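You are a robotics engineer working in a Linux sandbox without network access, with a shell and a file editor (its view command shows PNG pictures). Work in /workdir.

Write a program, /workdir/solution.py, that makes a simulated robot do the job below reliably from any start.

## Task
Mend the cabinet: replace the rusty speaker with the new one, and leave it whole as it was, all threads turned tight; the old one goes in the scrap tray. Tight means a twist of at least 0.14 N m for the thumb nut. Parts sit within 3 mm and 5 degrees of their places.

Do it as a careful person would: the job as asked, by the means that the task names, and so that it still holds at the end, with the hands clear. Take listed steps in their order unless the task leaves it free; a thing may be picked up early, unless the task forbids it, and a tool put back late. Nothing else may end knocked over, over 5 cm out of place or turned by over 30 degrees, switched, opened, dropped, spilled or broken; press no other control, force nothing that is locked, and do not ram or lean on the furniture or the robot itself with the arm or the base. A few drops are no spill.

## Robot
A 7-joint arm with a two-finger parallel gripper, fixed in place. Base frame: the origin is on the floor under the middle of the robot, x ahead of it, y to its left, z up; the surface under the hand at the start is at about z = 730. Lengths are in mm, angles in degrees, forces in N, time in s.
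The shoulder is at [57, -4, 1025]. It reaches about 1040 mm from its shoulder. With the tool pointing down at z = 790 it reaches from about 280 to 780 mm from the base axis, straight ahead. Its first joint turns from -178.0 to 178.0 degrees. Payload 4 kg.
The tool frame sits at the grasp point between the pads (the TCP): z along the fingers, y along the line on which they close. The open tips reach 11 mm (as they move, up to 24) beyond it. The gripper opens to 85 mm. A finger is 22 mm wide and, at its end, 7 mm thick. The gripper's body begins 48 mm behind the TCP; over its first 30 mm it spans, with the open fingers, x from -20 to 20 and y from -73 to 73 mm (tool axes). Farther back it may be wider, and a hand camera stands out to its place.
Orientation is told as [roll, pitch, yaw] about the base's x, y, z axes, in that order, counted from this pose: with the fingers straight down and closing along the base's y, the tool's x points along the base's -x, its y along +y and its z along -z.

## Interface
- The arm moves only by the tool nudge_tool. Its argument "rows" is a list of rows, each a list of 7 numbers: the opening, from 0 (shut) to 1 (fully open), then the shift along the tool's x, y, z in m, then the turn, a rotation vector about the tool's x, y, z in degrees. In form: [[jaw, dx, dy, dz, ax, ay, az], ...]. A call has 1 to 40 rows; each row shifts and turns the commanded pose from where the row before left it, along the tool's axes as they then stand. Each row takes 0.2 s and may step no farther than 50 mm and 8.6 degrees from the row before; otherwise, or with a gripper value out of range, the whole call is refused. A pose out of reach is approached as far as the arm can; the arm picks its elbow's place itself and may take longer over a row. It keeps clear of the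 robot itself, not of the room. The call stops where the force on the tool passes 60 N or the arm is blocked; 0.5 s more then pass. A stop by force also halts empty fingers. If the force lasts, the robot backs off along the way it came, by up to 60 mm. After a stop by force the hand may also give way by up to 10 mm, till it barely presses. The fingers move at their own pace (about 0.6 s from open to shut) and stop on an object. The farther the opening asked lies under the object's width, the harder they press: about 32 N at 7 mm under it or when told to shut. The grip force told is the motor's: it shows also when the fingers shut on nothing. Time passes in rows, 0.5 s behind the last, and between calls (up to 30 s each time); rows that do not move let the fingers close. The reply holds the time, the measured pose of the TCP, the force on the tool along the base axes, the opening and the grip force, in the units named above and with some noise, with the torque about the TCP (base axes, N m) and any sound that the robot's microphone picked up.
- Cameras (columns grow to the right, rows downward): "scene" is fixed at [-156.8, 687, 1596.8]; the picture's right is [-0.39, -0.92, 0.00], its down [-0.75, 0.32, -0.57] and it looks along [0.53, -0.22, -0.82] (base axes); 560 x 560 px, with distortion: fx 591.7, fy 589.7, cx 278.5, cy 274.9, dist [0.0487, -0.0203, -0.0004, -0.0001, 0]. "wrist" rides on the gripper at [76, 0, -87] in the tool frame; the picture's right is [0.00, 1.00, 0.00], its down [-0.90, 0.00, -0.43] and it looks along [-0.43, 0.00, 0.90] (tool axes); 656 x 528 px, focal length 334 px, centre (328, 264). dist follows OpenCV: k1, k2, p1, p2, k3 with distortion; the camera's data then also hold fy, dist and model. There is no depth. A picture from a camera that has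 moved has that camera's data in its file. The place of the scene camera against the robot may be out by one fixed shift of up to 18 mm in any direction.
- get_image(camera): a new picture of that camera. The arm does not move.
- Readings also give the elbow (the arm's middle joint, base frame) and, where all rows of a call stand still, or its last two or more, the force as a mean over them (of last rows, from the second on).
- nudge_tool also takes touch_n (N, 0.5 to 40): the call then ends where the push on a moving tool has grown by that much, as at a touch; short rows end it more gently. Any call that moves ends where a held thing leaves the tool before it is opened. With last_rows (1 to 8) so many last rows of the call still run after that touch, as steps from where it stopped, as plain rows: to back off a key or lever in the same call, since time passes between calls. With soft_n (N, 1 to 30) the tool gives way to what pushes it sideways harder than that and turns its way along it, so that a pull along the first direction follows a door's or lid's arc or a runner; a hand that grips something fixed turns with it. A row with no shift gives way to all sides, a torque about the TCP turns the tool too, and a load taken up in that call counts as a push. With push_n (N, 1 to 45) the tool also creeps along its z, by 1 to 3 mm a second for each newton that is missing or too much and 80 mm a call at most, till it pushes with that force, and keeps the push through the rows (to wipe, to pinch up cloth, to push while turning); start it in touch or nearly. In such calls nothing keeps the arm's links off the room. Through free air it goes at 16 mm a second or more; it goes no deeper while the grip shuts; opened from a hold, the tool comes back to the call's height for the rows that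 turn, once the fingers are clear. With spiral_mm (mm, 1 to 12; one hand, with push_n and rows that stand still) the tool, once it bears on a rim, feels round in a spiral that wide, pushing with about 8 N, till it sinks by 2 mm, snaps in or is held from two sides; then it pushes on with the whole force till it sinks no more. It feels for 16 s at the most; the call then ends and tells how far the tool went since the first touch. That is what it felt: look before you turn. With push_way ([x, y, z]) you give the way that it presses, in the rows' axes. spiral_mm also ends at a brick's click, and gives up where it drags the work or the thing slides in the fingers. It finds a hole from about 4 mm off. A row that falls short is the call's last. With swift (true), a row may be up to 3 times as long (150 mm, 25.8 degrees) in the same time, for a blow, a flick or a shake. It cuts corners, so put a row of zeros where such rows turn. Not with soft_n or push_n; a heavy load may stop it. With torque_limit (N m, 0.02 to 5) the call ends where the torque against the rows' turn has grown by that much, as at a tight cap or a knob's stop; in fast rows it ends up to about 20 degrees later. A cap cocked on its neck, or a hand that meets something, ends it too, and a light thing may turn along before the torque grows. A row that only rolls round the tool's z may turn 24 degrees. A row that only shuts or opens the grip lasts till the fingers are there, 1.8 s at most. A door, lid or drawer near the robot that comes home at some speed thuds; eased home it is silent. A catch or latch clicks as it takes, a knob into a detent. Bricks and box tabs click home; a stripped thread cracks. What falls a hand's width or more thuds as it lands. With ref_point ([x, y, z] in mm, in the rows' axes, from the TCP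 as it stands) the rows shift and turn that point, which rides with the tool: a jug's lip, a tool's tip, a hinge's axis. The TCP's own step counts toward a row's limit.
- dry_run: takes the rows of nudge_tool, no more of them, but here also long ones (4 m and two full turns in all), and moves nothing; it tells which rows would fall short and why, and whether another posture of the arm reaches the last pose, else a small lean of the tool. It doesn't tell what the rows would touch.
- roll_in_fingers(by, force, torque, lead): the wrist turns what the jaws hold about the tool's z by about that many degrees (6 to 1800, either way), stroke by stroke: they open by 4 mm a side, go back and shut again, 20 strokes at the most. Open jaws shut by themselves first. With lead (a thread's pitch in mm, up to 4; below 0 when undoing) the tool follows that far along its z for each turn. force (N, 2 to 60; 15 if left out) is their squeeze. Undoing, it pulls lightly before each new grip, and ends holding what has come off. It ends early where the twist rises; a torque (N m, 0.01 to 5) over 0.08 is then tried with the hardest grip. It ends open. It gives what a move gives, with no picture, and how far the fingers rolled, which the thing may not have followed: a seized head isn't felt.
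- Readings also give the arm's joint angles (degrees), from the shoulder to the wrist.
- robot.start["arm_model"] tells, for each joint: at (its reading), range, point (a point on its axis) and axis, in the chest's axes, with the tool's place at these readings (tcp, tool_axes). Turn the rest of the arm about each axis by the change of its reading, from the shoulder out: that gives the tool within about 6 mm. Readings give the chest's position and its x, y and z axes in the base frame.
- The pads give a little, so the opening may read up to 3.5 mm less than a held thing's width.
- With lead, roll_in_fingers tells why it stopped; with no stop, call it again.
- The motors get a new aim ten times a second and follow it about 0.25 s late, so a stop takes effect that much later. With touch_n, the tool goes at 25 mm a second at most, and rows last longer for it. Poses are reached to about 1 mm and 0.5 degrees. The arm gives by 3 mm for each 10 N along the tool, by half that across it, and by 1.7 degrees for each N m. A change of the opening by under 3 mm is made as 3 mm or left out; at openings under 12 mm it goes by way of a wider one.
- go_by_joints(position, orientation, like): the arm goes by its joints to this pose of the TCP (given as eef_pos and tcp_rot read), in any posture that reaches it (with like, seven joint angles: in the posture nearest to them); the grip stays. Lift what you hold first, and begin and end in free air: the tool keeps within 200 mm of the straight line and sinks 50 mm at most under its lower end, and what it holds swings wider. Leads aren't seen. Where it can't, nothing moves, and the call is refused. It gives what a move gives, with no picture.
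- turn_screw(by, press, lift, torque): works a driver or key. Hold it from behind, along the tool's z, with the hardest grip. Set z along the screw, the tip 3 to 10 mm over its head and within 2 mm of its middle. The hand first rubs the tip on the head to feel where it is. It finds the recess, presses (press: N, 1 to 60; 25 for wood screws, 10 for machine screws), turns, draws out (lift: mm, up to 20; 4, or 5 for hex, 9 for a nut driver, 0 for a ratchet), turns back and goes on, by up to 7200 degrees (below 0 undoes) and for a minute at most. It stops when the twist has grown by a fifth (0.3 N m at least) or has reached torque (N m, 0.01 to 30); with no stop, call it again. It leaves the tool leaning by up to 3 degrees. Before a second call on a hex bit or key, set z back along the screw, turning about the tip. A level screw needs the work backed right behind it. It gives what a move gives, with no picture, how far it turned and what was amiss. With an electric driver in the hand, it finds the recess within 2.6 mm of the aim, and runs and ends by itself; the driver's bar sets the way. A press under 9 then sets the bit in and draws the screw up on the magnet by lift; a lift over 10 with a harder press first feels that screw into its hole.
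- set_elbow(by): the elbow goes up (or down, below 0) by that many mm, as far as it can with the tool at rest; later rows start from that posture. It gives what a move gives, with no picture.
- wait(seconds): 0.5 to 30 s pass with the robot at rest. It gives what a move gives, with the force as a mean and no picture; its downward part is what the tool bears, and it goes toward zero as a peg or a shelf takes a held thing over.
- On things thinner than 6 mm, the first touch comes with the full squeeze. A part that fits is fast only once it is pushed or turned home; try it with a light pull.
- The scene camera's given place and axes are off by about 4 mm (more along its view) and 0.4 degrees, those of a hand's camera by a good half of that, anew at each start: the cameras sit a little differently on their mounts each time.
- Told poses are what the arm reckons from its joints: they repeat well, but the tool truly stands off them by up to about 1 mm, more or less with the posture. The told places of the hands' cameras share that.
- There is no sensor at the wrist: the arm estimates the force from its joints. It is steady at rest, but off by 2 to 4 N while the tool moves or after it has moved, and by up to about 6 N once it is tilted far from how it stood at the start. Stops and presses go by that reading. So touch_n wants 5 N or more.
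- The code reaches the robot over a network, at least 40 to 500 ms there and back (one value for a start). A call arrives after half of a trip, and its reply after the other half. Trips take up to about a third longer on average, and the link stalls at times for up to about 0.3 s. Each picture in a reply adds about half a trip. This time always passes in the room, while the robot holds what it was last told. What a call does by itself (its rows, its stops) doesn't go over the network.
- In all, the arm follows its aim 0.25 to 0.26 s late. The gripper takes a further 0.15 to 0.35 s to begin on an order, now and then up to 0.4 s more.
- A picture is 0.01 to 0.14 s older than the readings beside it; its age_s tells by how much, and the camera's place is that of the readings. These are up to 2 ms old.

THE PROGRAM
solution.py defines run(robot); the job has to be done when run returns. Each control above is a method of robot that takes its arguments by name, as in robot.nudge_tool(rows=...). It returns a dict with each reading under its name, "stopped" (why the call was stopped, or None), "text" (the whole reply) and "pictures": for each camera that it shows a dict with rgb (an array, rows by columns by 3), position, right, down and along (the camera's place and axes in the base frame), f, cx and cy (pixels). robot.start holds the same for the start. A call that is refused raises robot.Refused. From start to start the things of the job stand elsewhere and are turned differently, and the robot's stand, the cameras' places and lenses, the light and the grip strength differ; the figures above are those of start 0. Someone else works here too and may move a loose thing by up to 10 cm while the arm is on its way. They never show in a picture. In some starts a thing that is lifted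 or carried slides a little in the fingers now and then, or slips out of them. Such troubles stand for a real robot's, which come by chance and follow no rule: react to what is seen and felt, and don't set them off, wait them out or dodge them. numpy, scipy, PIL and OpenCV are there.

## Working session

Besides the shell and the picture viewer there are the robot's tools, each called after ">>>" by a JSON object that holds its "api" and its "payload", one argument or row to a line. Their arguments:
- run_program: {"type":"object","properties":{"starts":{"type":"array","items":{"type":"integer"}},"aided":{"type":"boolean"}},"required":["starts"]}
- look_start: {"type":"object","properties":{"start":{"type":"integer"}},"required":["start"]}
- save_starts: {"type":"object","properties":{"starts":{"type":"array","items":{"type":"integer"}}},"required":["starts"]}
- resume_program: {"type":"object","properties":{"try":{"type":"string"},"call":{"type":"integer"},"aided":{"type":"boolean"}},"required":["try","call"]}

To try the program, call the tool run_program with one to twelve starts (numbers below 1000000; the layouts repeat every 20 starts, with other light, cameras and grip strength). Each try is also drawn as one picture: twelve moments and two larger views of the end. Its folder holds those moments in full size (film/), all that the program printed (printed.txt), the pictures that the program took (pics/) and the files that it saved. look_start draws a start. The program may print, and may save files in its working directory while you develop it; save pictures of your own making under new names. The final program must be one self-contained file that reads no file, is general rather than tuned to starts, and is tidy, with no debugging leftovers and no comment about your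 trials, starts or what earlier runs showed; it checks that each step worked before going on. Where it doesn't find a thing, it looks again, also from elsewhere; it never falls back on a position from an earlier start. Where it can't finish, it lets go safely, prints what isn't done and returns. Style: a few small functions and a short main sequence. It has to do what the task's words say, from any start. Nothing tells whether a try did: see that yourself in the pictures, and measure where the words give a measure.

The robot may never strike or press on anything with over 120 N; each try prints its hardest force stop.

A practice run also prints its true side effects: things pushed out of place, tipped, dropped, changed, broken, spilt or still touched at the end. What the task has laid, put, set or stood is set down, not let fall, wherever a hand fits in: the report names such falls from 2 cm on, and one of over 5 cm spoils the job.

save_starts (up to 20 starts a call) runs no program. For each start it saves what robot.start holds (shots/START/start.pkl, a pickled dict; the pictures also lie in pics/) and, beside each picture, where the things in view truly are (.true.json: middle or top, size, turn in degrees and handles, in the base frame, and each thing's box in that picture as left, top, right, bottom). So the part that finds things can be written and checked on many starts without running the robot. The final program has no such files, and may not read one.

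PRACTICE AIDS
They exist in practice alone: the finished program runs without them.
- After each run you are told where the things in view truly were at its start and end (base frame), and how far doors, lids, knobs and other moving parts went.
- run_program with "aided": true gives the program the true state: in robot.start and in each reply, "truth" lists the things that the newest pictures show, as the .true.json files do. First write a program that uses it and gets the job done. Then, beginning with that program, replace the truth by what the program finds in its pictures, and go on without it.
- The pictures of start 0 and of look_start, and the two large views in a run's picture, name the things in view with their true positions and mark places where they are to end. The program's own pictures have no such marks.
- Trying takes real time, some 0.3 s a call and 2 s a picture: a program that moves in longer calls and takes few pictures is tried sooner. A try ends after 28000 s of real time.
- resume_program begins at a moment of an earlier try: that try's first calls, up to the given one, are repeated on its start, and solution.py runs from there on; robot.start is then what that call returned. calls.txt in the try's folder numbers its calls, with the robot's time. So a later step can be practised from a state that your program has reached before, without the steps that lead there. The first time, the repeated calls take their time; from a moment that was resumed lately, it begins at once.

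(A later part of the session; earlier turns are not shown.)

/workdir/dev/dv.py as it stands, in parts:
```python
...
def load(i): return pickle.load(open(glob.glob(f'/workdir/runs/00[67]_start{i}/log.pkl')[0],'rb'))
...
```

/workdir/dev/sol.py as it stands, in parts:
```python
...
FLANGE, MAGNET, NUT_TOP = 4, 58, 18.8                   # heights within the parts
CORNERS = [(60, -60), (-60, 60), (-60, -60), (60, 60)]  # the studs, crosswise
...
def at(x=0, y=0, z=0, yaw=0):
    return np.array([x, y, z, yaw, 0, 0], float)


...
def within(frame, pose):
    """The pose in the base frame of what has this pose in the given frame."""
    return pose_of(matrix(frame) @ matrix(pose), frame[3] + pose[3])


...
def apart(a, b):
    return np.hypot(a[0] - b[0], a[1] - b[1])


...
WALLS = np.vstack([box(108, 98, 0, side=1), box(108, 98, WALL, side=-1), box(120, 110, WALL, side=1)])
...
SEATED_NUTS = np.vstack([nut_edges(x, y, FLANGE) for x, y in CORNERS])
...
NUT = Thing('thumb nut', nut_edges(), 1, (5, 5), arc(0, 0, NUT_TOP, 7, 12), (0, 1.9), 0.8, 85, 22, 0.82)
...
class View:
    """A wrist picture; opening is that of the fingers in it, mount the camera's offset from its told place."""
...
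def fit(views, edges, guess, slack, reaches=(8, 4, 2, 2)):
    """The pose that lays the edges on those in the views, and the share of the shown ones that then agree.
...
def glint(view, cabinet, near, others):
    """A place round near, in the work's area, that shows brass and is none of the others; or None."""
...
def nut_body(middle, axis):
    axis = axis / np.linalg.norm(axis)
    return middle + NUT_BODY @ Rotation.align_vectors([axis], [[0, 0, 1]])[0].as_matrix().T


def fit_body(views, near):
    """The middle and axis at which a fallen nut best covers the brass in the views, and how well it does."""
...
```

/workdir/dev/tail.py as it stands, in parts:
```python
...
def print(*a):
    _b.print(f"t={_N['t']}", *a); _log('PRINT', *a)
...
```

>>> {"api": "run_program", "payload": {
  "starts": [210,211,212,213,214,215,216,217,218,219,200,202],
  "aided": false
}}

```text
start 210: the program ran to its end; ended at 1602 s after 623 calls; force stops 0; side effects: none; picture: runs/027_start210/film.png
truly, at the start (base frame, mm): new speaker middle [345.0, 519.0, 768.0], turned 40.0 degrees; thumb nut middle [434.0, 378.0, 768.0], turned -45.0 degrees; thumb nut middle [519.0, 462.0, 768.0], turned -45.0 degrees; thumb nut middle [519.0, 293.0, 768.0], turned -45.0 degrees; thumb nut middle [604.0, 378.0, 768.0], turned -45.0 degrees; rusty speaker middle [519.0, 378.0, 784.0], turned -45.0 degrees; scrap tray top [697.0, 192.0, 743.0], turned 135.0 degrees; grey job board middle [491.0, 349.0, 734.0], turned -45.0 degrees; speaker cabinet front middle [519.0, 378.0, 759.0], turned -45.0 degrees; scrap tray middle [697.0, 192.0, 751.0], turned -45.0 degrees
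truly, at the end (base frame, mm): new speaker middle [518.0, 374.0, 784.0], turned -45.0 degrees; thumb nut middle [434.0, 374.0, 768.0], turned 16.0 degrees; thumb nut middle [519.0, 460.0, 768.0], turned 16.0 degrees; thumb nut middle [519.0, 290.0, 768.0], turned 31.0 degrees; thumb nut middle [604.0, 375.0, 768.0], turned 24.0 degrees; rusty speaker middle [698.0, 192.0, 772.0], turned -45.0 degrees; scrap tray top [697.0, 191.0, 743.0], turned 135.0 degrees; speaker cabinet front middle [519.0, 375.0, 759.0], turned -45.0 degrees; grey job board middle [491.0, 348.0, 734.0], turned -45.0 degrees; leaflet middle [767.0, 581.0, 863.0], turned -30.0 degrees; scrap tray middle [697.0, 191.0, 751.0], turned -45.0 degrees
The new speaker is in, its nuts are tight, and the rusty one is in the tray.

start 211: the program ran to its end; ended at 1619 s after 681 calls; force stops 0; side effects: none; picture: runs/027_start211/film.png
truly, at the start (base frame, mm): new speaker middle [225.0, 692.0, 768.0], turned 135.0 degrees; thumb nut middle [328.0, 484.0, 768.0], turned -45.0 degrees; thumb nut middle [413.0, 569.0, 768.0], turned -45.0 degrees; thumb nut middle [413.0, 399.0, 768.0], turned -45.0 degrees; thumb nut middle [498.0, 484.0, 768.0], turned -45.0 degrees; rusty speaker middle [413.0, 484.0, 784.0], turned -45.0 degrees; scrap tray top [591.0, 298.0, 743.0], turned 135.0 degrees; grey job board middle [385.0, 455.0, 734.0], turned -45.0 degrees; speaker cabinet front middle [413.0, 484.0, 759.0], turned -45.0 degrees
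truly, at the end (base frame, mm): new speaker middle [414.0, 484.0, 784.0], turned -45.0 degrees; thumb nut middle [330.0, 485.0, 768.0], turned -8.0 degrees; thumb nut middle [414.0, 570.0, 768.0], turned -2.0 degrees; thumb nut middle [415.0, 400.0, 768.0], turned 16.0 degrees; thumb nut middle [499.0, 485.0, 768.0], turned 14.0 degrees; rusty speaker middle [593.0, 300.0, 772.0], turned -45.0 degrees; scrap tray top [593.0, 299.0, 743.0], turned 135.0 degrees; speaker cabinet front middle [415.0, 485.0, 759.0], turned -45.0 degrees; grey job board middle [386.0, 456.0, 734.0], turned -45.0 degrees; scrap tray middle [593.0, 299.0, 751.0], turned -45.0 degrees; leaflet middle [578.0, 766.0, 863.0], turned -63.0 degrees
The new speaker is in, its nuts are tight, and the rusty one is in the tray.

start 212: the program ran to its end; ended at 1390 s after 652 calls; force stops 0; side effects: none; picture: runs/027_start212/film.png
truly, at the start (base frame, mm): new speaker middle [319.0, 520.0, 768.0], turned -117.0 degrees; thumb nut middle [434.0, 378.0, 768.0], turned -45.0 degrees; thumb nut middle [519.0, 462.0, 768.0], turned -45.0 degrees; thumb nut middle [519.0, 293.0, 768.0], turned -45.0 degrees; thumb nut middle [604.0, 378.0, 768.0], turned -45.0 degrees; rusty speaker middle [519.0, 378.0, 784.0], turned -45.0 degrees; scrap tray top [697.0, 192.0, 743.0], turned 135.0 degrees; scrap tray middle [697.0, 192.0, 751.0], turned -45.0 degrees; grey job board middle [491.0, 349.0, 734.0], turned -45.0 degrees; speaker cabinet front middle [519.0, 378.0, 759.0], turned -45.0 degrees
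truly, at the end (base frame, mm): new speaker middle [519.0, 378.0, 784.0], turned -45.0 degrees; thumb nut middle [435.0, 378.0, 768.0], turned 14.0 degrees; thumb nut middle [520.0, 463.0, 768.0], turned 20.0 degrees; thumb nut middle [520.0, 294.0, 768.0], turned 37.0 degrees; thumb nut middle [604.0, 378.0, 768.0], turned 23.0 degrees; rusty speaker middle [698.0, 194.0, 772.0], turned -44.0 degrees; scrap tray top [698.0, 193.0, 743.0], turned 135.0 degrees; speaker cabinet front middle [520.0, 378.0, 759.0], turned -45.0 degrees; grey job board middle [491.0, 350.0, 734.0], turned -45.0 degrees; scrap tray middle [698.0, 193.0, 751.0], turned -45.0 degrees; leaflet middle [837.0, 566.0, 863.0], turned -65.0 degrees
The new speaker is in, its nuts are tight, and the rusty one is in the tray.

start 213: the program ran to its end; ended at 1435 s after 597 calls; force stops 0; side effects: none; picture: runs/027_start213/film.png
truly, at the start (base frame, mm): new speaker middle [267.0, 441.0, 768.0], turned 119.0 degrees; thumb nut middle [434.0, 307.0, 768.0], turned -45.0 degrees; thumb nut middle [519.0, 392.0, 768.0], turned -45.0 degrees; thumb nut middle [519.0, 222.0, 768.0], turned -45.0 degrees; thumb nut middle [604.0, 307.0, 768.0], turned -45.0 degrees; rusty speaker middle [519.0, 307.0, 784.0], turned -45.0 degrees; scrap tray top [697.0, 122.0, 743.0], turned 135.0 degrees; grey job board middle [491.0, 279.0, 734.0], turned -45.0 degrees; speaker cabinet front middle [519.0, 307.0, 759.0], turned -45.0 degrees
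truly, at the end (base frame, mm): new speaker middle [516.0, 307.0, 784.0], turned -45.0 degrees; thumb nut middle [432.0, 307.0, 768.0], turned 17.0 degrees; thumb nut middle [517.0, 392.0, 768.0], turned 16.0 degrees; thumb nut middle [518.0, 222.0, 768.0], turned 31.0 degrees; thumb nut middle [602.0, 308.0, 768.0], turned 28.0 degrees; rusty speaker middle [696.0, 123.0, 772.0], turned -45.0 degrees; scrap tray top [696.0, 122.0, 743.0], turned 135.0 degrees; speaker cabinet front middle [517.0, 307.0, 759.0], turned -45.0 degrees; grey job board middle [490.0, 279.0, 734.0], turned -45.0 degrees; leaflet middle [628.0, 544.0, 863.0], turned -44.0 degrees; scrap tray middle [696.0, 122.0, 751.0], turned -45.0 degrees
Trying again: the thumb nut has slipped out of the fingers.
The new speaker is in, its nuts are tight, and the rusty one is in the tray.

start 214: the program ran to its end; ended at 1409 s after 662 calls; force stops 0; side effects: none; picture: runs/027_start214/film.png
truly, at the start (base frame, mm): new speaker middle [273.0, 544.0, 768.0], turned -147.0 degrees; thumb nut middle [434.0, 448.0, 768.0], turned -45.0 degrees; thumb nut middle [519.0, 533.0, 768.0], turned -45.0 degrees; thumb nut middle [519.0, 363.0, 768.0], turned -45.0 degrees; thumb nut middle [604.0, 448.0, 768.0], turned -45.0 degrees; rusty speaker middle [519.0, 448.0, 784.0], turned -45.0 degrees; scrap tray top [697.0, 263.0, 743.0], turned 135.0 degrees; grey job board middle [491.0, 420.0, 734.0], turned -45.0 degrees
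truly, at the end (base frame, mm): new speaker middle [520.0, 448.0, 784.0], turned -45.0 degrees; thumb nut middle [436.0, 449.0, 768.0], turned 13.0 degrees; thumb nut middle [521.0, 534.0, 768.0], turned 10.0 degrees; thumb nut middle [521.0, 364.0, 768.0], turned 18.0 degrees; thumb nut middle [606.0, 449.0, 768.0], turned 20.0 degrees; rusty speaker middle [699.0, 264.0, 772.0], turned -45.0 degrees; scrap tray top [699.0, 263.0, 743.0], turned 135.0 degrees; speaker cabinet front middle [521.0, 449.0, 759.0], turned -45.0 degrees; leaflet middle [757.0, 592.0, 863.0], turned -47.0 degrees; grey job board middle [492.0, 420.0, 734.0], turned -45.0 degrees; scrap tray middle [699.0, 263.0, 751.0], turned -45.0 degrees
The new speaker is in, its nuts are tight, and the rusty one is in the tray.

start 215: the program ran to its end; ended at 1360 s after 573 calls; force stops 0; side effects: none; picture: runs/027_start215/film.png
truly, at the start (base frame, mm): new speaker middle [252.0, 672.0, 768.0], turned -55.0 degrees; thumb nut middle [363.0, 448.0, 768.0], turned -45.0 degrees; thumb nut middle [448.0, 533.0, 768.0], turned -45.0 degrees; thumb nut middle [448.0, 363.0, 768.0], turned -45.0 degrees; thumb nut middle [533.0, 448.0, 768.0], turned -45.0 degrees; rusty speaker middle [448.0, 448.0, 784.0], turned -45.0 degrees; scrap tray top [626.0, 263.0, 743.0], turned 135.0 degrees; grey job board middle [420.0, 420.0, 734.0], turned -45.0 degrees
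truly, at the end (base frame, mm): new speaker middle [446.0, 447.0, 784.0], turned -45.0 degrees; thumb nut middle [362.0, 448.0, 768.0], turned 1.0 degrees; thumb nut middle [447.0, 533.0, 768.0], turned -1.0 degrees; thumb nut middle [447.0, 363.0, 768.0], turned 12.0 degrees; thumb nut middle [532.0, 448.0, 768.0], turned 17.0 degrees; rusty speaker middle [626.0, 264.0, 772.0], turned -45.0 degrees; scrap tray top [626.0, 263.0, 743.0], turned 135.0 degrees; speaker cabinet front middle [447.0, 448.0, 759.0], turned -45.0 degrees; grey job board middle [419.0, 420.0, 734.0], turned -45.0 degrees; leaflet middle [711.0, 620.0, 863.0], turned -45.0 degrees; scrap tray middle [626.0, 263.0, 751.0], turned -45.0 degrees
The new speaker is in, its nuts are tight, and the rusty one is in the tray.

start 216: the program ran to its end; ended at 1382 s after 567 calls; force stops 0; side effects: none; picture: runs/027_start216/film.png
truly, at the start (base frame, mm): new speaker middle [240.0, 511.0, 768.0], turned 144.0 degrees; thumb nut middle [363.0, 378.0, 768.0], turned -45.0 degrees; thumb nut middle [448.0, 462.0, 768.0], turned -45.0 degrees; thumb nut middle [448.0, 293.0, 768.0], turned -45.0 degrees; thumb nut middle [533.0, 378.0, 768.0], turned -45.0 degrees; rusty speaker middle [448.0, 378.0, 784.0], turned -45.0 degrees; scrap tray top [626.0, 192.0, 743.0], turned 135.0 degrees; speaker cabinet front middle [448.0, 378.0, 759.0], turned -45.0 degrees; grey job board middle [420.0, 349.0, 734.0], turned -45.0 degrees; leaflet middle [586.0, 623.0, 863.0], turned -52.0 degrees
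truly, at the end (base frame, mm): new speaker middle [448.0, 375.0, 784.0], turned -45.0 degrees; thumb nut middle [364.0, 375.0, 768.0], turned 0.0 degrees; thumb nut middle [448.0, 460.0, 768.0], turned 21.0 degrees; thumb nut middle [449.0, 290.0, 768.0], turned 20.0 degrees; thumb nut middle [533.0, 376.0, 768.0], turned 24.0 degrees; rusty speaker middle [628.0, 191.0, 772.0], turned -45.0 degrees; scrap tray top [627.0, 191.0, 743.0], turned 135.0 degrees; speaker cabinet front middle [449.0, 375.0, 759.0], turned -45.0 degrees; grey job board middle [421.0, 348.0, 734.0], turned -45.0 degrees; leaflet middle [586.0, 623.0, 863.0], turned -52.0 degrees; scrap tray middle [627.0, 191.0, 751.0], turned -45.0 degrees
The new speaker is in, its nuts are tight, and the rusty one is in the tray.

start 217: the program ran to its end; ended at 1441 s after 673 calls; force stops 0; side effects: none; picture: runs/027_start217/film.png
truly, at the start (base frame, mm): new speaker middle [235.0, 742.0, 768.0], turned -121.0 degrees; thumb nut middle [363.0, 519.0, 768.0], turned -45.0 degrees; thumb nut middle [448.0, 604.0, 768.0], turned -45.0 degrees; thumb nut middle [448.0, 434.0, 768.0], turned -45.0 degrees; thumb nut middle [533.0, 519.0, 768.0], turned -45.0 degrees; rusty speaker middle [448.0, 519.0, 784.0], turned -45.0 degrees; scrap tray top [626.0, 334.0, 743.0], turned 135.0 degrees; grey job board middle [420.0, 491.0, 734.0], turned -45.0 degrees; speaker cabinet front middle [448.0, 519.0, 759.0], turned -45.0 degrees; scrap tray middle [626.0, 334.0, 751.0], turned -45.0 degrees
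truly, at the end (base frame, mm): new speaker middle [448.0, 519.0, 784.0], turned -45.0 degrees; thumb nut middle [165.0, 713.0, 748.0], turned -26.0 degrees; thumb nut middle [448.0, 604.0, 769.0], turned 175.0 degrees; thumb nut middle [448.0, 435.0, 769.0], turned -172.0 degrees; thumb nut middle [540.0, 482.0, 764.0], turned 42.0 degrees; rusty speaker middle [626.0, 335.0, 772.0], turned -45.0 degrees; speaker cabinet front middle [448.0, 519.0, 759.0], turned -45.0 degrees; grey job board middle [420.0, 491.0, 734.0], turned -45.0 degrees
Trying again: the new speaker has slipped out of the fingers.
Trying again: the thumb nut has shifted in the fingers.
Trying again: the thumb nut has shifted in the fingers.
Trying again: the thumb nut has slipped out of the fingers.
Trying again: the fingers did not get round the thumb nut.
Trying again: the fingers did not get round the thumb nut.
Trying again: the fingers did not get round the thumb nut.
Trying again: the fingers did not get round the thumb nut.
Stopped: the fingers have missed the thumb nut. Not done: put the nuts on, tighten them.

start 218: the program ran to its end; ended at 1373 s after 588 calls; force stops 0; side effects: none; picture: runs/027_start218/film.png
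truly, at the start (base frame, mm): new speaker middle [356.0, 637.0, 768.0], turned -160.0 degrees; thumb nut middle [470.0, 413.0, 768.0], turned -45.0 degrees; thumb nut middle [554.0, 498.0, 768.0], turned -45.0 degrees; thumb nut middle [554.0, 328.0, 768.0], turned -45.0 degrees; thumb nut middle [639.0, 413.0, 768.0], turned -45.0 degrees; rusty speaker middle [554.0, 413.0, 784.0], turned -45.0 degrees; scrap tray top [733.0, 228.0, 743.0], turned 135.0 degrees; speaker cabinet front middle [554.0, 413.0, 759.0], turned -45.0 degrees; grey job board middle [526.0, 385.0, 734.0], turned -45.0 degrees; scrap tray middle [733.0, 228.0, 751.0], turned -45.0 degrees
truly, at the end (base frame, mm): new speaker middle [554.0, 411.0, 784.0], turned -45.0 degrees; thumb nut middle [470.0, 412.0, 768.0], turned 15.0 degrees; thumb nut middle [555.0, 496.0, 768.0], turned 19.0 degrees; thumb nut middle [555.0, 327.0, 768.0], turned 32.0 degrees; thumb nut middle [640.0, 411.0, 768.0], turned 26.0 degrees; rusty speaker middle [734.0, 227.0, 772.0], turned -45.0 degrees; scrap tray top [733.0, 226.0, 743.0], turned 135.0 degrees; speaker cabinet front middle [555.0, 412.0, 759.0], turned -45.0 degrees; grey job board middle [527.0, 384.0, 734.0], turned -45.0 degrees; leaflet middle [785.0, 589.0, 863.0], turned -58.0 degrees; scrap tray middle [733.0, 226.0, 751.0], turned -45.0 degrees
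The new speaker is in, its nuts are tight, and the rusty one is in the tray.

start 219: the program ran to its end; ended at 1350 s after 632 calls; force stops 0; side effects: none; picture: runs/027_start219/film.png
truly, at the start (base frame, mm): new speaker middle [150.0, 475.0, 768.0], turned 94.0 degrees; thumb nut middle [328.0, 342.0, 768.0], turned -45.0 degrees; thumb nut middle [413.0, 427.0, 768.0], turned -45.0 degrees; thumb nut middle [413.0, 257.0, 768.0], turned -45.0 degrees; thumb nut middle [498.0, 342.0, 768.0], turned -45.0 degrees; rusty speaker middle [413.0, 342.0, 784.0], turned -45.0 degrees; scrap tray top [591.0, 157.0, 743.0], turned 135.0 degrees; speaker cabinet front middle [413.0, 342.0, 759.0], turned -45.0 degrees; grey job board middle [385.0, 314.0, 734.0], turned -45.0 degrees; scrap tray middle [591.0, 157.0, 751.0], turned -45.0 degrees; leaflet middle [537.0, 617.0, 863.0], turned -52.0 degrees
truly, at the end (base frame, mm): new speaker middle [410.0, 341.0, 784.0], turned -45.0 degrees; thumb nut middle [326.0, 341.0, 768.0], turned -3.0 degrees; thumb nut middle [411.0, 426.0, 768.0], turned -2.0 degrees; thumb nut middle [411.0, 256.0, 768.0], turned 15.0 degrees; thumb nut middle [496.0, 341.0, 768.0], turned 16.0 degrees; rusty speaker middle [589.0, 157.0, 772.0], turned -45.0 degrees; scrap tray top [589.0, 157.0, 743.0], turned 135.0 degrees; speaker cabinet front middle [411.0, 341.0, 759.0], turned -45.0 degrees; grey job board middle [383.0, 314.0, 734.0], turned -45.0 degrees; scrap tray middle [589.0, 157.0, 751.0], turned -45.0 degrees; leaflet middle [537.0, 617.0, 863.0], turned -52.0 degrees
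truly, parts that move: mailer front wall turns from 90 (shut) to 0 (open) degrees: 0 at the start, 0 to 0 on the way, 0 at the end; mailer left front ear turns from 90 (shut) to 0 (open) degrees: -0 at the start, -0 to -0 on the way, -0 at the end; mailer right front ear turns from 90 (shut) to 0 (open) degrees: -0 at the start, -0 to -0 on the way, -0 at the end
The new speaker is in, its nuts are tight, and the rusty one is in the tray.

start 200: the program ran to its end; ended at 1541 s after 586 calls; force stops 0; side effects: none; picture: runs/027_start200/film.png
truly, at the start (base frame, mm): new speaker middle [122.0, 547.0, 768.0], turned 49.0 degrees; thumb nut middle [293.0, 448.0, 768.0], turned -45.0 degrees; thumb nut middle [378.0, 533.0, 768.0], turned -45.0 degrees; thumb nut middle [378.0, 363.0, 768.0], turned -45.0 degrees; thumb nut middle [462.0, 448.0, 768.0], turned -45.0 degrees; rusty speaker middle [378.0, 448.0, 784.0], turned -45.0 degrees; scrap tray top [556.0, 263.0, 743.0], turned 135.0 degrees; grey job board middle [349.0, 420.0, 734.0], turned -45.0 degrees
truly, at the end (base frame, mm): new speaker middle [376.0, 448.0, 784.0], turned -45.0 degrees; thumb nut middle [292.0, 449.0, 768.0], turned -8.0 degrees; thumb nut middle [377.0, 534.0, 768.0], turned 0.0 degrees; thumb nut middle [377.0, 364.0, 768.0], turned -2.0 degrees; thumb nut middle [462.0, 449.0, 768.0], turned 4.0 degrees; rusty speaker middle [556.0, 265.0, 772.0], turned -45.0 degrees; scrap tray top [556.0, 263.0, 743.0], turned 135.0 degrees; speaker cabinet front middle [377.0, 449.0, 759.0], turned -45.0 degrees; grey job board middle [349.0, 420.0, 734.0], turned -45.0 degrees; scrap tray middle [556.0, 263.0, 751.0], turned -45.0 degrees;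 leaflet middle [637.0, 688.0, 863.0], turned -60.0 degrees
truly, parts that move: mailer front wall turns from 90 (shut) to 0 (open) degrees: 0 at the start, 0 to 0 on the way, 0 at the end; mailer right front ear turns from 90 (shut) to 0 (open) degrees: -0 at the start, -0 to -0 on the way, -0 at the end; mailer left front ear turns from 90 (shut) to 0 (open) degrees: -0 at the start, -0 to -0 on the way, -0 at the end
The new speaker is in, its nuts are tight, and the rusty one is in the tray.

start 202: the program ran to its end; ended at 1456 s after 651 calls; force stops 0; side effects: none; picture: runs/027_start202/film.png
truly, at the start (base frame, mm): new speaker middle [245.0, 598.0, 768.0], turned 178.0 degrees; thumb nut middle [363.0, 378.0, 768.0], turned -45.0 degrees; thumb nut middle [448.0, 462.0, 768.0], turned -45.0 degrees; thumb nut middle [448.0, 293.0, 768.0], turned -45.0 degrees; thumb nut middle [533.0, 378.0, 768.0], turned -45.0 degrees; rusty speaker middle [448.0, 378.0, 784.0], turned -45.0 degrees; scrap tray top [626.0, 192.0, 743.0], turned 135.0 degrees; scrap tray middle [626.0, 192.0, 751.0], turned -45.0 degrees
truly, at the end (base frame, mm): new speaker middle [445.0, 378.0, 784.0], turned -45.0 degrees; thumb nut middle [361.0, 378.0, 768.0], turned 4.0 degrees; thumb nut middle [446.0, 462.0, 768.0], turned 9.0 degrees; thumb nut middle [446.0, 293.0, 768.0], turned 20.0 degrees; thumb nut middle [531.0, 378.0, 768.0], turned 18.0 degrees; rusty speaker middle [625.0, 193.0, 772.0], turned -45.0 degrees; scrap tray top [625.0, 192.0, 743.0], turned 135.0 degrees; speaker cabinet front middle [446.0, 378.0, 759.0], turned -45.0 degrees; grey job board middle [419.0, 349.0, 734.0], turned -45.0 degrees; scrap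 tray middle [625.0, 192.0, 751.0], turned -45.0 degrees; leaflet middle [686.0, 597.0, 863.0], turned -50.0 degrees
The new speaker is in, its nuts are tight, and the rusty one is in the tray.
```

```bash
cd /workdir; python3 - <<'EOF'
import json, glob, numpy as np
L=[l.split() for l in open('runs/027_start217/calls.txt') if 'get_image' in l]
P=sorted(glob.glob('runs/027_start217/pics/*_wrist.json'))[1:]
print(len(L),len(P))
for l,p in zip(L,P):
    j=json.load(open(p))
    if float(l[1])>600: print(l[0],l[1],p.split('/')[-1][:3],np.round(j['position']).astype(int),np.round(j['along'],2),end=' | ')
EOF
```

```text
83 83
219 601.7 264 [475 555 992] [-0.28 -0.33 -0.9 ] | 245 640.0 292 [ 672  360 1026] [-0.38 -0.2  -0.9 ] | 248 643.4 295 [664 356 980] [-0.38 -0.2  -0.9 ] | 251 648.3 298 [ 488  566 1148] [-0.26 -0.3  -0.92] | 254 652.7 301 [ 477  555 1002] [-0.28 -0.33 -0.9 ] | 258 659.9 305 [ 241  765 1020] [-0.1  -0.32 -0.94] | 260 662.5 307 [242 770 977] [-0.11 -0.35 -0.93] | 279 692.1 327 [250 688 976] [-0.15 -0.4  -0.9 ] | 294 713.4 343 [ 476  554 1002] [-0.28 -0.33 -0.9 ] | 298 720.5 347 [ 253  696 1073] [-0.15 -0.4  -0.9 ] | 301 730.4 350 [250 694 977] [-0.15 -0.4  -0.9 ] | 303 733.2 352 [250 694 977] [-0.15 -0.4  -0.9 ] | 317 754.4 367 [406 561 942] [ 0.3  -0.29 -0.91] | 332 775.4 382 [476 555 992] [-0.28 -0.33 -0.9 ] | 335 779.9 385 [508 449 927] [-0.33 -0.28 -0.9 ] | 349 799.2 400 [406 476 892] [ 0.31 -0.3  -0.9 ] | 381 900.2 434 [429 639 925] [-0.24 -0.36 -0.9 ] | 394 918.3 447 [407 645 892] [ 0.3 -0.3 -0.9] | 404 934.9 458 [427 639 927] [-0.24 -0.36 -0.9 ] | 417 953.0 471 [407 646 892] [ 0.3 -0.3 -0.9] | 427 970.7 481 [427 639 927] [-0.24 -0.36 -0.9 ] | 442 990.6 497 [406 646 892] [ 0.3 -0.3 -0.9] | 467 1094.8 524 [371 584 926] [-0.23 -0.36 -0.9 ] | 490 1125.7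 547 [372 584 926] [-0.23 -0.37 -0.9 ] | 494 1129.8 551 [ 477  554 1003] [-0.28 -0.32 -0.9 ] | 498 1138.4 555 [ 406  550 1044] [-0.25 -0.34 -0.91] | 501 1144.0 558 [411 415 937] [-0.18  0.39 -0.9 ] | 504 1149.8 562 [375 508 937] [-0.25 -0.35 -0.9 ] | 507 1152.5 565 [429 580 937] [-0.26 -0.34 -0.9 ] | 510 1158.3 568 [278 514 937] [ 0.42 -0.05 -0.9 ] | 518 1175.3 576 [371 584 927] [-0.23 -0.36 -0.9 ] | 522 1179.4 580 [ 476  556 1002] [-0.28 -0.33 -0.9 ] | 526 1185.8 584 [ 407  547 1042] [-0.26 -0.34 -0.9 ] | 529 1191.3 587 [411 414 936] [-0.17  0.4  -0.9 ] | 532 1197.0 590 [376 506 937] [-0.26 -0.35 -0.9 ] | 535 1199.8 593 [430 578 937] [-0.26 -0.35 -0.9 ] | 538 1205.3 596 [278 513 937] [ 0.42 -0.05 -0.9 ] | 546 1221.7 605 [371 585 927] [-0.23 -0.36 -0.9 ] | 550 1225.8 609 [ 477  555 1001] [-0.29 -0.33 -0.9 ] | 554 1232.1 613 [ 407  547 1042] [-0.26 -0.35 -0.9 ] | 557 1237.7 616 [411 414 936] [-0.18  0.4  -0.9 ] | 560 1243.2 619 [376 506 936] [-0.26 -0.34 -0.9 ] | 563 1246.0 622 [430 579 937] [-0.26 -0.35 -0.9 ] | 566 1251.5 625 [277 513 937] [ 0.43 -0.05 -0.9 ] | 574 1267.8 633 [371 585 927] [-0.23 -0.36 -0.9 ] | 578 1271.8 637 [ 476  556 1002] [-0.28 -0.33 -0.9 ] | 582 1278.4 642 [ 408  547 1042] [-0.26 -0.34 -0.9 ] | 585 1283.9 645 [411 414 937] [-0.18  0.39 -0.9 ] | 588 1289.6 648 [376 506 937] [-0.26 -0.34 -0.9 ] | 591 1292.3 651 [430 578 937] [-0.26 -0.34 -0.9 ] | 594 1298.1 654 [278 513 937] [ 0.43 -0.05 -0.9 ] | 602 1314.8 662 [371 585 927] [-0.23 -0.36 -0.9 ] | 606 1319.1 666 [ 477  555 1002] [-0.28 -0.33 -0.9 ] | 610 1325.4 670 [ 407  546 1042] [-0.26 -0.34 -0.9 ] | 613 1331.1 673 [410 415 936] [-0.17  0.39 -0.9 ] | 616 1336.7 676 [376 507 937] [-0.26 -0.35 -0.9 ] | 619 1339.4 679 [430 578 937] [-0.26 -0.34 -0.9 ] | 622 1344.9 683 [278 513 937] [ 0.43 -0.05 -0.9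 ] | 647 1393.2 708 [ 477  556 1003] [-0.28 -0.32 -0.9 ] | 651 1401.6 712 [ 239  758 1046] [-0.1  -0.32 -0.94] | 654 1407.2 715 [289 650 931] [-0.27  0.41 -0.87] | 657 1412.7 718 [232 742 937] [-0.13 -0.41 -0.9 ] | 660 1415.2 721 [248 799 951] [-0.08 -0.26 -0.96] | 663 1420.9 725 [131 699 931] [ 0.44  0.19 -0.88] | 
```

View /workdir/runs/027_start217/film.png

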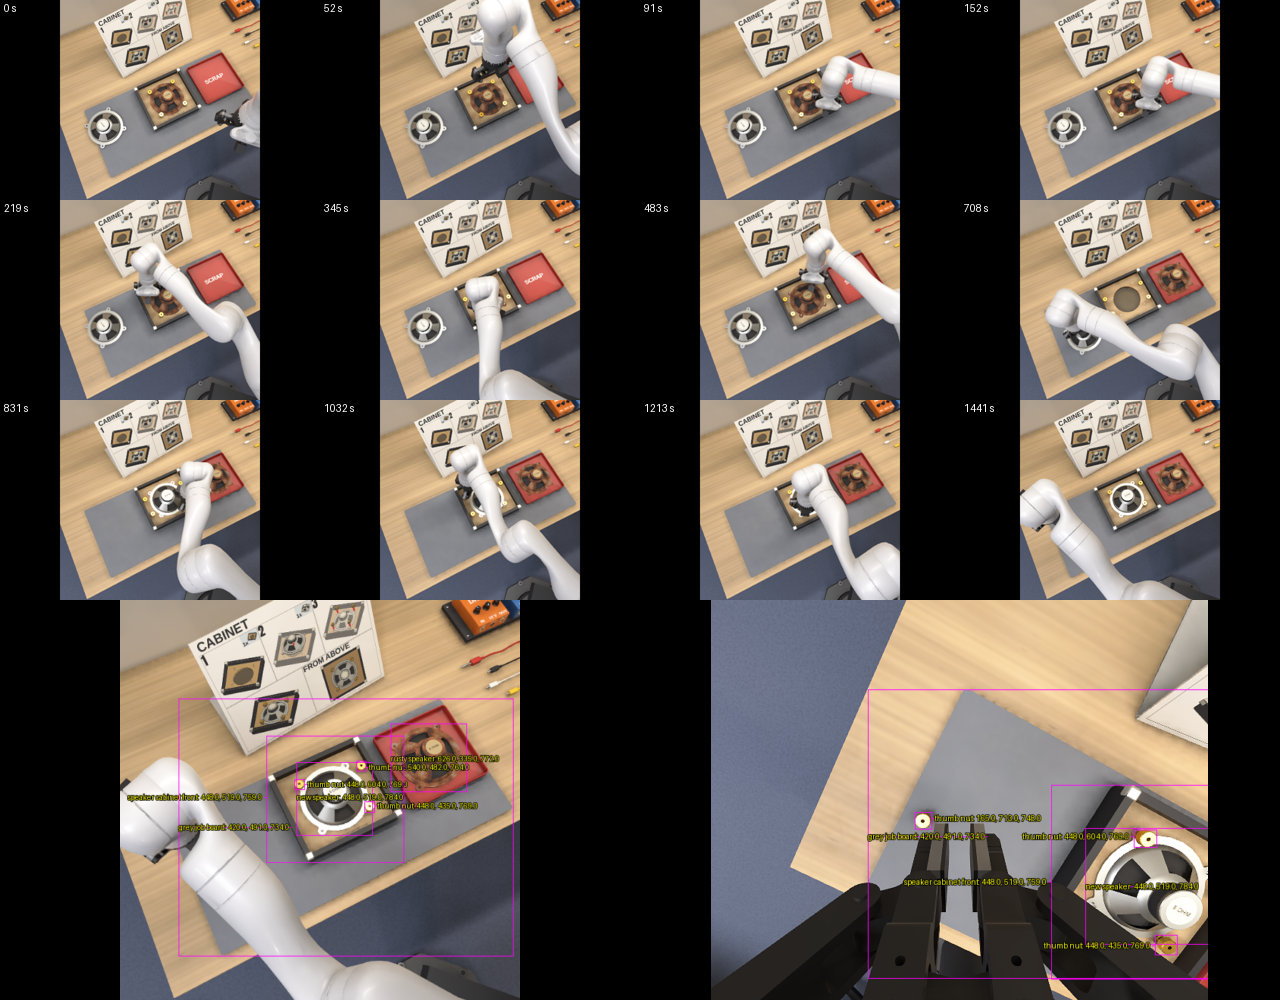

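```bash
cd /workdir; python3 - <<'EOF'
import cv2, numpy as np
def sheet(names,out,crop=(130,0,530,330),cols=4):
    ims=[]
    for n in names:
        im=cv2.imread(f'runs/027_start217/pics/{n}_wrist.png')[crop[1]:crop[3],crop[0]:crop[2]].copy()
        cv2.putText(im,str(n),(5,20),0,0.7,(0,0,255),2); ims.append(im)
    while len(ims)%cols: ims.append(0*ims[0])
    cv2.imwrite(out,np.vstack([np.hstack(ims[i:i+cols]) for i in range(0,len(ims),cols)]))
sheet([447,471,497,524,547,558,565,568,576,593,679,721],'dev/m217.png')
EOF
sed -n 467,520p runs/027_start217/calls.txt | awk '{printf "%s:%s:%s ",$1,$2,substr($4,1,3)}'; echo; sed -n 622,673p runs/027_start217/calls.txt | awk '{printf "%s:%s:%s ",$1,$2,substr($4,1,3)}'
```

```text
467:1094.8:get 468:1096.3:nud 469:1097.2:nud 470:1100.4:nud 471:1101.5:nud 472:1103.9:nud 473:1104.9:nud 474:1105.8:nud 475:1106.8:nud 476:1107.7:nud 477:1108.9:nud 478:1109.8:nud 479:1110.8:nud 480:1111.8:nud 481:1112.8:nud 482:1114.2:nud 483:1116.4:nud 484:1117.4:nud 485:1118.6:nud 486:1120.1:nud 487:1121.5:nud 488:1124.5:nud 489:1125.4:nud 490:1125.7:get 491:1127.2:nud 492:1128.5:nud 493:1129.5:nud 494:1129.8:get 495:1134.5:nud 496:1136.4:nud 497:1138.1:nud 498:1138.4:get 499:1142.8:nud 500:1143.7:nud 501:1144.0:get 502:1148.5:nud 503:1149.5:nud 504:1149.8:get 505:1151.2:nud 506:1152.2:nud 507:1152.5:get 508:1157.1:nud 509:1158.0:nud 510:1158.3:get 511:1161.2:nud 512:1166.5:nud 513:1167.7:nud 514:1170.3:nud 515:1171.9:nud 516:1174.0:nud 517:1175.0:nud 518:1175.3:get 519:1176.7:nud 520:1178.1:nud 
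622:1344.9:get 623:1347.6:nud 624:1353.1:nud 625:1354.2:nud 626:1356.6:nud 627:1357.6:nud 628:1358.5:nud 629:1359.5:nud 630:1360.4:nud 631:1361.4:nud 632:1362.5:nud 633:1363.4:nud 634:1364.8:nud 635:1366.9:nud 636:1367.9:nud 637:1370.0:nud 638:1371.7:nud 639:1373.3:nud 640:1382.4:nud 641:1384.6:nud 642:1386.0:nud 643:1387.9:nud 644:1389.6:nud 645:1392.0:nud 646:1393.0:nud 647:1393.2:get 648:1397.9:nud 649:1400.4:nud 650:1401.4:nud 651:1401.6:get 652:1406.0:nud 653:1407.0:nud 654:1407.2:get 655:1411.5:nud 656:1412.5:nud 657:1412.7:get 658:1414.0:nud 659:1415.0:nud 660:1415.2:get 661:1419.7:nud 662:1420.7:nud 663:1420.9:get 664:1423.6:nud 665:1425.1:nud 666:1427.0:nud 667:1429.6:nud 668:1430.6:nud 669:1431.5:nud 670:1433.1:nud 671:1434.5:nud 672:1436.4:nud 673:1440.4:nud 
```

View /workdir/dev/m217.png

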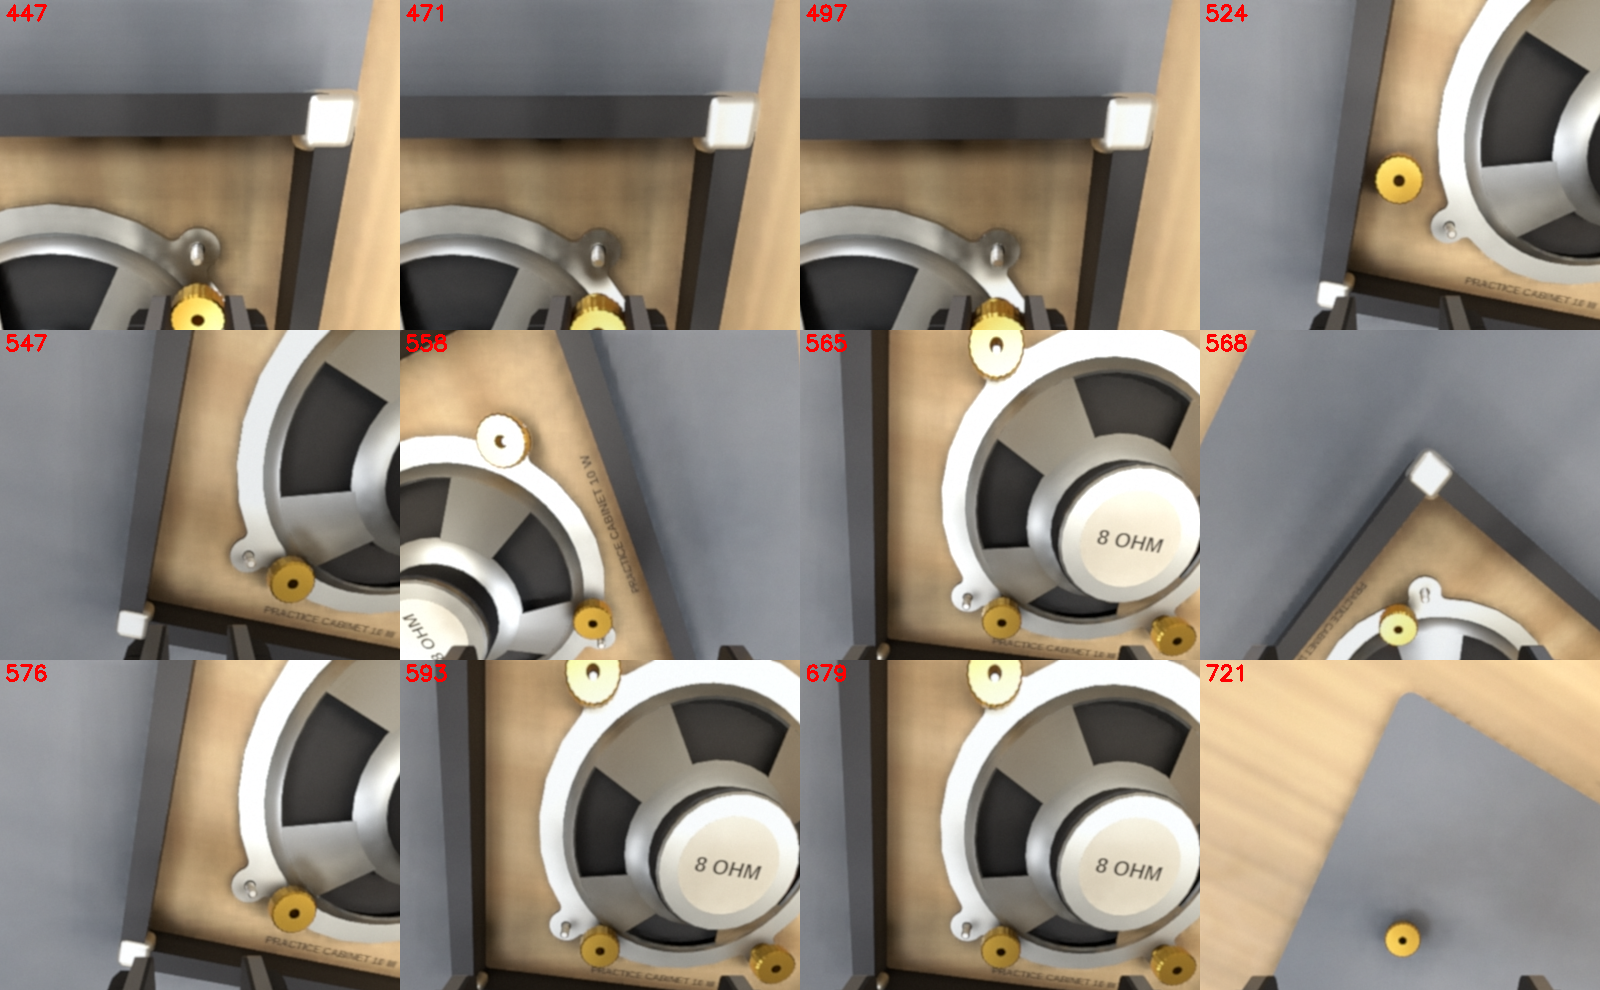

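```bash
cd /workdir; cat > dev/t19.py <<'EOF'
import cv2, json, glob, numpy as np, sys
sys.path.insert(0,'/workdir/dev'); import sol as S
from sol import *
np.set_printoptions(precision=2,suppress=True,linewidth=200)
R='/workdir/runs/027_start217'
def V(n,opening=85,mount=None,R=R):
    p=f'{R}/pics/{int(n):03d}_wrist'; pic=json.load(open(p+'.json')); pic['rgb']=cv2.imread(p+'.png')[...,::-1]
    return View(pic,opening,np.zeros(6) if mount is None else mount)
names=[int(p.split('/')[-1][:3]) for p in sorted(glob.glob(R+'/pics/*_wrist.png'))]
if __name__=='__main__':
    print(names[:14])
    hs=[(n,V(n).eye.round()) for n in names[1:12]]; print(hs)
EOF
python3 dev/t19.py
```

```text
[0, 4, 8, 21, 25, 28, 32, 35, 39, 44, 102, 107, 153, 158]
[(4, array([ 438.,  541., 1158.])), (8, array([ 478.,  556., 1002.])), (21, array([416., 549., 987.])), (25, array([524., 495., 943.])), (28, array([480., 492., 987.])), (32, array([418., 598., 942.])), (35, array([476., 554., 986.])), (39, array([ 488.,  568., 1148.])), (44, array([495., 481., 916.])), (102, array([510., 449., 927.])), (107, array([487., 658., 915.]))]
```

```bash
cd /workdir; cat > dev/t20.py <<'EOF'
from t19 import *
import pickle
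for z in (750,751,752,753):
    views=[V(n) for n in (21,25,28,32,35)]
    cab,share=fit(views,np.vstack([WALLS,SEATED_NUTS]),at(449,519,z,135),(5,5,0,2,0,0,5,5,5,.6,.6,.6),(12,8,5,3,2,2))
    print(z,cab,share,views[0].mount)
    if z==752: pickle.dump((cab,views[0].mount),open('/tmp/c217.pkl','wb'))
cab,m=pickle.load(open('/tmp/c217.pkl','rb'))
others=[within(cab,at(*c)) for c in CORNERS]; others=[o for o in others if apart(o,(363,519))>20]
for first,ns,near in ((555,(558,562,565,568),at(363,519)),(584,(587,590,593,596),at(363,519)),(613,(616,619,622,625),at(363,519)),(642,(645,648,651,654),at(363,519)),(670,(673,676,679,683),at(363,519)),(712,(715,718,721,725),at(170,710))):
    place=glint(V(first,85,m),cab,near,others)
    views=[V(n,85,m) for n in ns]
    middle,axis,cover=fit_body(views,place)
    heights=nut_body(middle,axis)[...,2]
    st,share=fit(views,NUT.edges,at(*middle[:2],heights[-1].max()-NUT_TOP),(5,5,5),(10,6,3,2))
    print(place[:3],middle,axis,round(cover,2),'standing',st[:3],round(share,2),[round(fit([v],NUT.edges,st,(0.01,),(2,))[1],2) for v in views])
EOF
cd dev; python3 t20.py
```

```text
750 [447.9  519.45 750.   135.1    0.     0.  ] 0.8962264150943396 [ 0.35 -1.51  4.75 -0.03 -0.07  0.05]
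751 [447.9  519.45 751.   135.09   0.     0.  ] 0.8968553459119497 [ 0.35 -1.09  3.85 -0.04 -0.07  0.05]
752 [447.9  519.45 752.   135.09   0.     0.  ] 0.8955974842767296 [ 0.35 -0.65  2.95 -0.03 -0.07  0.05]
753 [447.9  519.45 753.   135.09   0.     0.  ] 0.893643801132788 [ 0.35 -0.22  2.04 -0.03 -0.07  0.05]
[373. 501. 762.] [374.8  503.57 773.47] [ 0.02 -0.05 -1.  ] 0.38 standing [375.11 503.33 756.22] 0.84 [np.float64(0.85), np.float64(0.83), np.float64(0.73), np.float64(0.94)]
[373. 501. 762.] [374.88 503.4  773.23] [ 0.05 -0.06 -1.  ] 0.38 standing [375.   503.23 756.1 ] 0.86 [np.float64(0.85), np.float64(0.81), np.float64(0.9), np.float64(0.94)]
[373. 501. 762.] [375.18 502.76 772.77] [ 0.02  0.05 -1.  ] 0.37 standing [375.01 503.21 756.2 ] 0.83 [np.float64(0.85), np.float64(0.83), np.float64(0.73), np.float64(0.85)]
[373. 501. 762.] [375.15 503.1  773.14] [-0.01  0.02 -1.  ] 0.37 standing [375.08 503.28 756.2 ] 0.84 [np.float64(0.9), np.float64(0.85), np.float64(0.79), np.float64(0.88)]
[373. 501. 762.] [375.21 502.95 773.45] [-0.04  0.03 -1.  ] 0.36 standing [375.12 503.21 756.23] 0.79 [np.float64(0.85), np.float64(0.79), np.float64(0.81), np.float64(0.75)]
[230. 736. 762.] [231.36 735.83 752.68] [ 0.05  0.01 -1.  ] 0.43 standing [231.4  735.82 736.  ] 0.62 [np.float64(0.54), np.float64(0.58), np.float64(0.58), np.float64(0.75)]
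```

```bash
cd /workdir/dev; cat h3.py; for f in t15 t16 t17 t18; do echo "== $f"; head -c 1500 $f.py; done; grep -l 'stray_nut' ../runs/*/dbg.txt | tr '\n' ' '
```

```text
def _run(robot):
    arm, loose = Arm(robot), {}
    cabinet = survey(arm)
    attempt(arm, calibrate, cabinet)
    tray = scout(arm, TRAY, cabinet - at(z=BAFFLE)); spot = tray + at(z=4)
    rng = np.random.default_rng(int(abs(robot.start['eef_pos'][0] * 10)))
    corner = CORNERS[rng.integers(4)]
    attempt(arm, remove_nut, cabinet, corner, loose, spot)
    drops = [(63, 57, 22, 0), (96, 86, 23, 0), (75, 55, 30, 25), (55, 68, 24, 0), (85, 70, 40, 40), (60, 60, 17, 0), (70, 53, 22, 10), (90, 40, 22, 20)]
    for k in rng.permutation(len(drops)):
        x, y, z, tilt = drops[k]
        try:
            nut = attempt(arm, parked_nut, cabinet, corner, loose, spot)
            take(arm, NUT, nut, nut + at(z=NUT_GRIP))
            goal = within(cabinet, at(*np.sign(corner) * (np.array([x, y]) + rng.normal(0, 0.6, 2)), max(z, 22))); goal[3] = nut[3]
            carry(arm, goal, goal[2])
            if z < 22: arm.move(arm.aim - at(z=22 - z))
            if tilt: arm.move(leaning(arm.aim, tilt))
            arm.load = None
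            arm.send(arm.jaws(34)); release(arm)
            _log('DROP', k, goal)
            attempt(arm, parked_nut, cabinet, corner, loose, spot)
            print('ok', k)
        except Trouble as t:
            print('FAILED', k, t); break
        if _N['t'] > 1200: break
    let_go(arm)
== t15
import sys,time; sys.path.insert(0,'/workdir/dev')
from dv import *
import importlib.util
sp=importlib.util.spec_from_file_location('sol','/workdir/dev/sol.py'); S=importlib.util.module_from_spec(sp); sp.loader.exec_module(S)
np.set_printoptions(precision=1,suppress=True)
if __name__=='__main__':
  P=pics('017_start31')
  for k,th,near in ((17,S.OLD,S.at(430,500,790)),(23,S.NEW,S.at(250,680,790)),(20,S.OLD,S.at(570,320,790)),(26,S.NEW,S.at(430,460,790))):
    t=time.time(); print(S.find_fallen(S.View(P[k+1],32,np.zeros(6)),th,near,739),time.time()-t)
== t16
from t15 import *
import ast
def cases():
  for run in sorted(glob.glob('/workdir/runs/020_*')):
    L=open(run+'/dbg.txt').read().split('\n'); P=pics(os.path.basename(run))
    mount=[l for l in L if 'fit calibrate' in l][-1]; mount=np.array(re.findall(r'\[([^\]]*)\]',mount)[-1].split(),float)
    for i,l in enumerate(L):
        if ' PIC' in l: last=l
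        if l.startswith('   fallen'):
            k=int(re.search(r'PIC(\d+)',last).group(1)); tr=ast.literal_eval(last[last.index('[('):]) if '[(' in last else []
            v=[np.array(x.split(),float) for x in re.findall(r'\[([^\]]*)\]',l)]
            old='scrap' in last[:40]
            t=[q for q in tr if q[0]==('rusty' if old else 'new s')]
            yield run[-2:],k,S.View(P[k],85,mount),S.OLD if old else S.NEW,v[0],v[1] if len(v)>1 else None,t[0] if t else None
def err(p,t):
    if p is None: return 'None'
    c=S.within(p,S.at(z=29)); return f'd={np.linalg.norm(c[:3]-t[1]):.1f} tilt {np.hypot(*p[4:]):.0f}/{t[3]}'
if __name__=='__main__':
  for s,k,v,th,near,p,t in cases():
    if p is None or t[3]>1 or p[2]>758: print(s,k,th.name[:3],err(p,t),'z',None if p is None else round(p[2]),'moved',round(S.apart(near,t[1])), '' if p is None else f'{S.fit([v],th.edges,p,th.slack,(2,))[1]:.2f}', end=' | ')
== t17
from t16 import *
out=[];T=[]
for s,k,v,th,near,p,t in cases():
    if t is None: continue
    t0=time.time(); q=S.find_fallen(v,th,near,739); T.append(time.time()-t0)
    d=99 if q is None else np.linalg.norm(S.within(q,S.at(z=29))[:3]-t[1]); out.append(d)
    if d>2.2 or T[-1]>25: print(s,k,th.name[:3],err(q,t),'was',err(p,t),'' if q is None else f'{S.fit([v],th.edges,q,th.slack,(2,))[1]:.2f}',flush=True)
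print(len(out),np.median(out),np.mean(T))
== t18
from t15 import *
import collections
TH={t.name:t for t in (S.CABINET,S.TRAY,S.NEW,S.OLD,S.NUT)}
R=collections.defaultdict(list)
for run in sorted(glob.glob('/workdir/runs/01[37]_*')+glob.glob('/workdir/runs/02[01]_*')):
    L=open(run+'/dbg.txt').read().split('\n'); F=sorted(glob.glob(run+'/pics/*_wrist.json'))
    for l in L:
        if ' PIC' in l: k=int(re.search(r'PIC(\d+)',l).group(1))
        m=re.match(r'   find (.*?) \[([^\]]*)\]',l)
        if m and k<len(F):
            j=json.load(open(F[k])); j['rgb']=cv2.imread(F[k][:-4]+'png')[...,::-1].copy()
            v=S.View(j,30,np.zeros(6)); t=TH[m.group(1)]; p=np.array(m.group(2).split(),float)
            px=v.project(S.placed(t.patch,p)); c=v.sample(px[None])[0][v.shows(px)]+1
            if len(c)>3: R[t.name].append((np.median(c[:,0]/c[:,1]),run[-7:]))
for n,v in R.items():
    v.sort(); print(n,TH[n].redness,len(v),[f'{a:.2f} {b}' for a,b in v[:2]+v[len(v)//2:len(v)//2+1]+v[-2:]])
../runs/015_start0/dbg.txt ../runs/016_start19/dbg.txt ../runs/016_start2/dbg.txt ../runs/016_start3/dbg.txt ../runs/016_start8/dbg.txt ../runs/021_start2/dbg.txt ../runs/021_start3/dbg.txt ../runs/021_start34/dbg.txt ../runs/021_start35/dbg.txt ../runs/021_start36/dbg.txt ../runs/021_start37/dbg.txt ../runs/021_start39/dbg.txt ../runs/021_start8/dbg.txt 
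```

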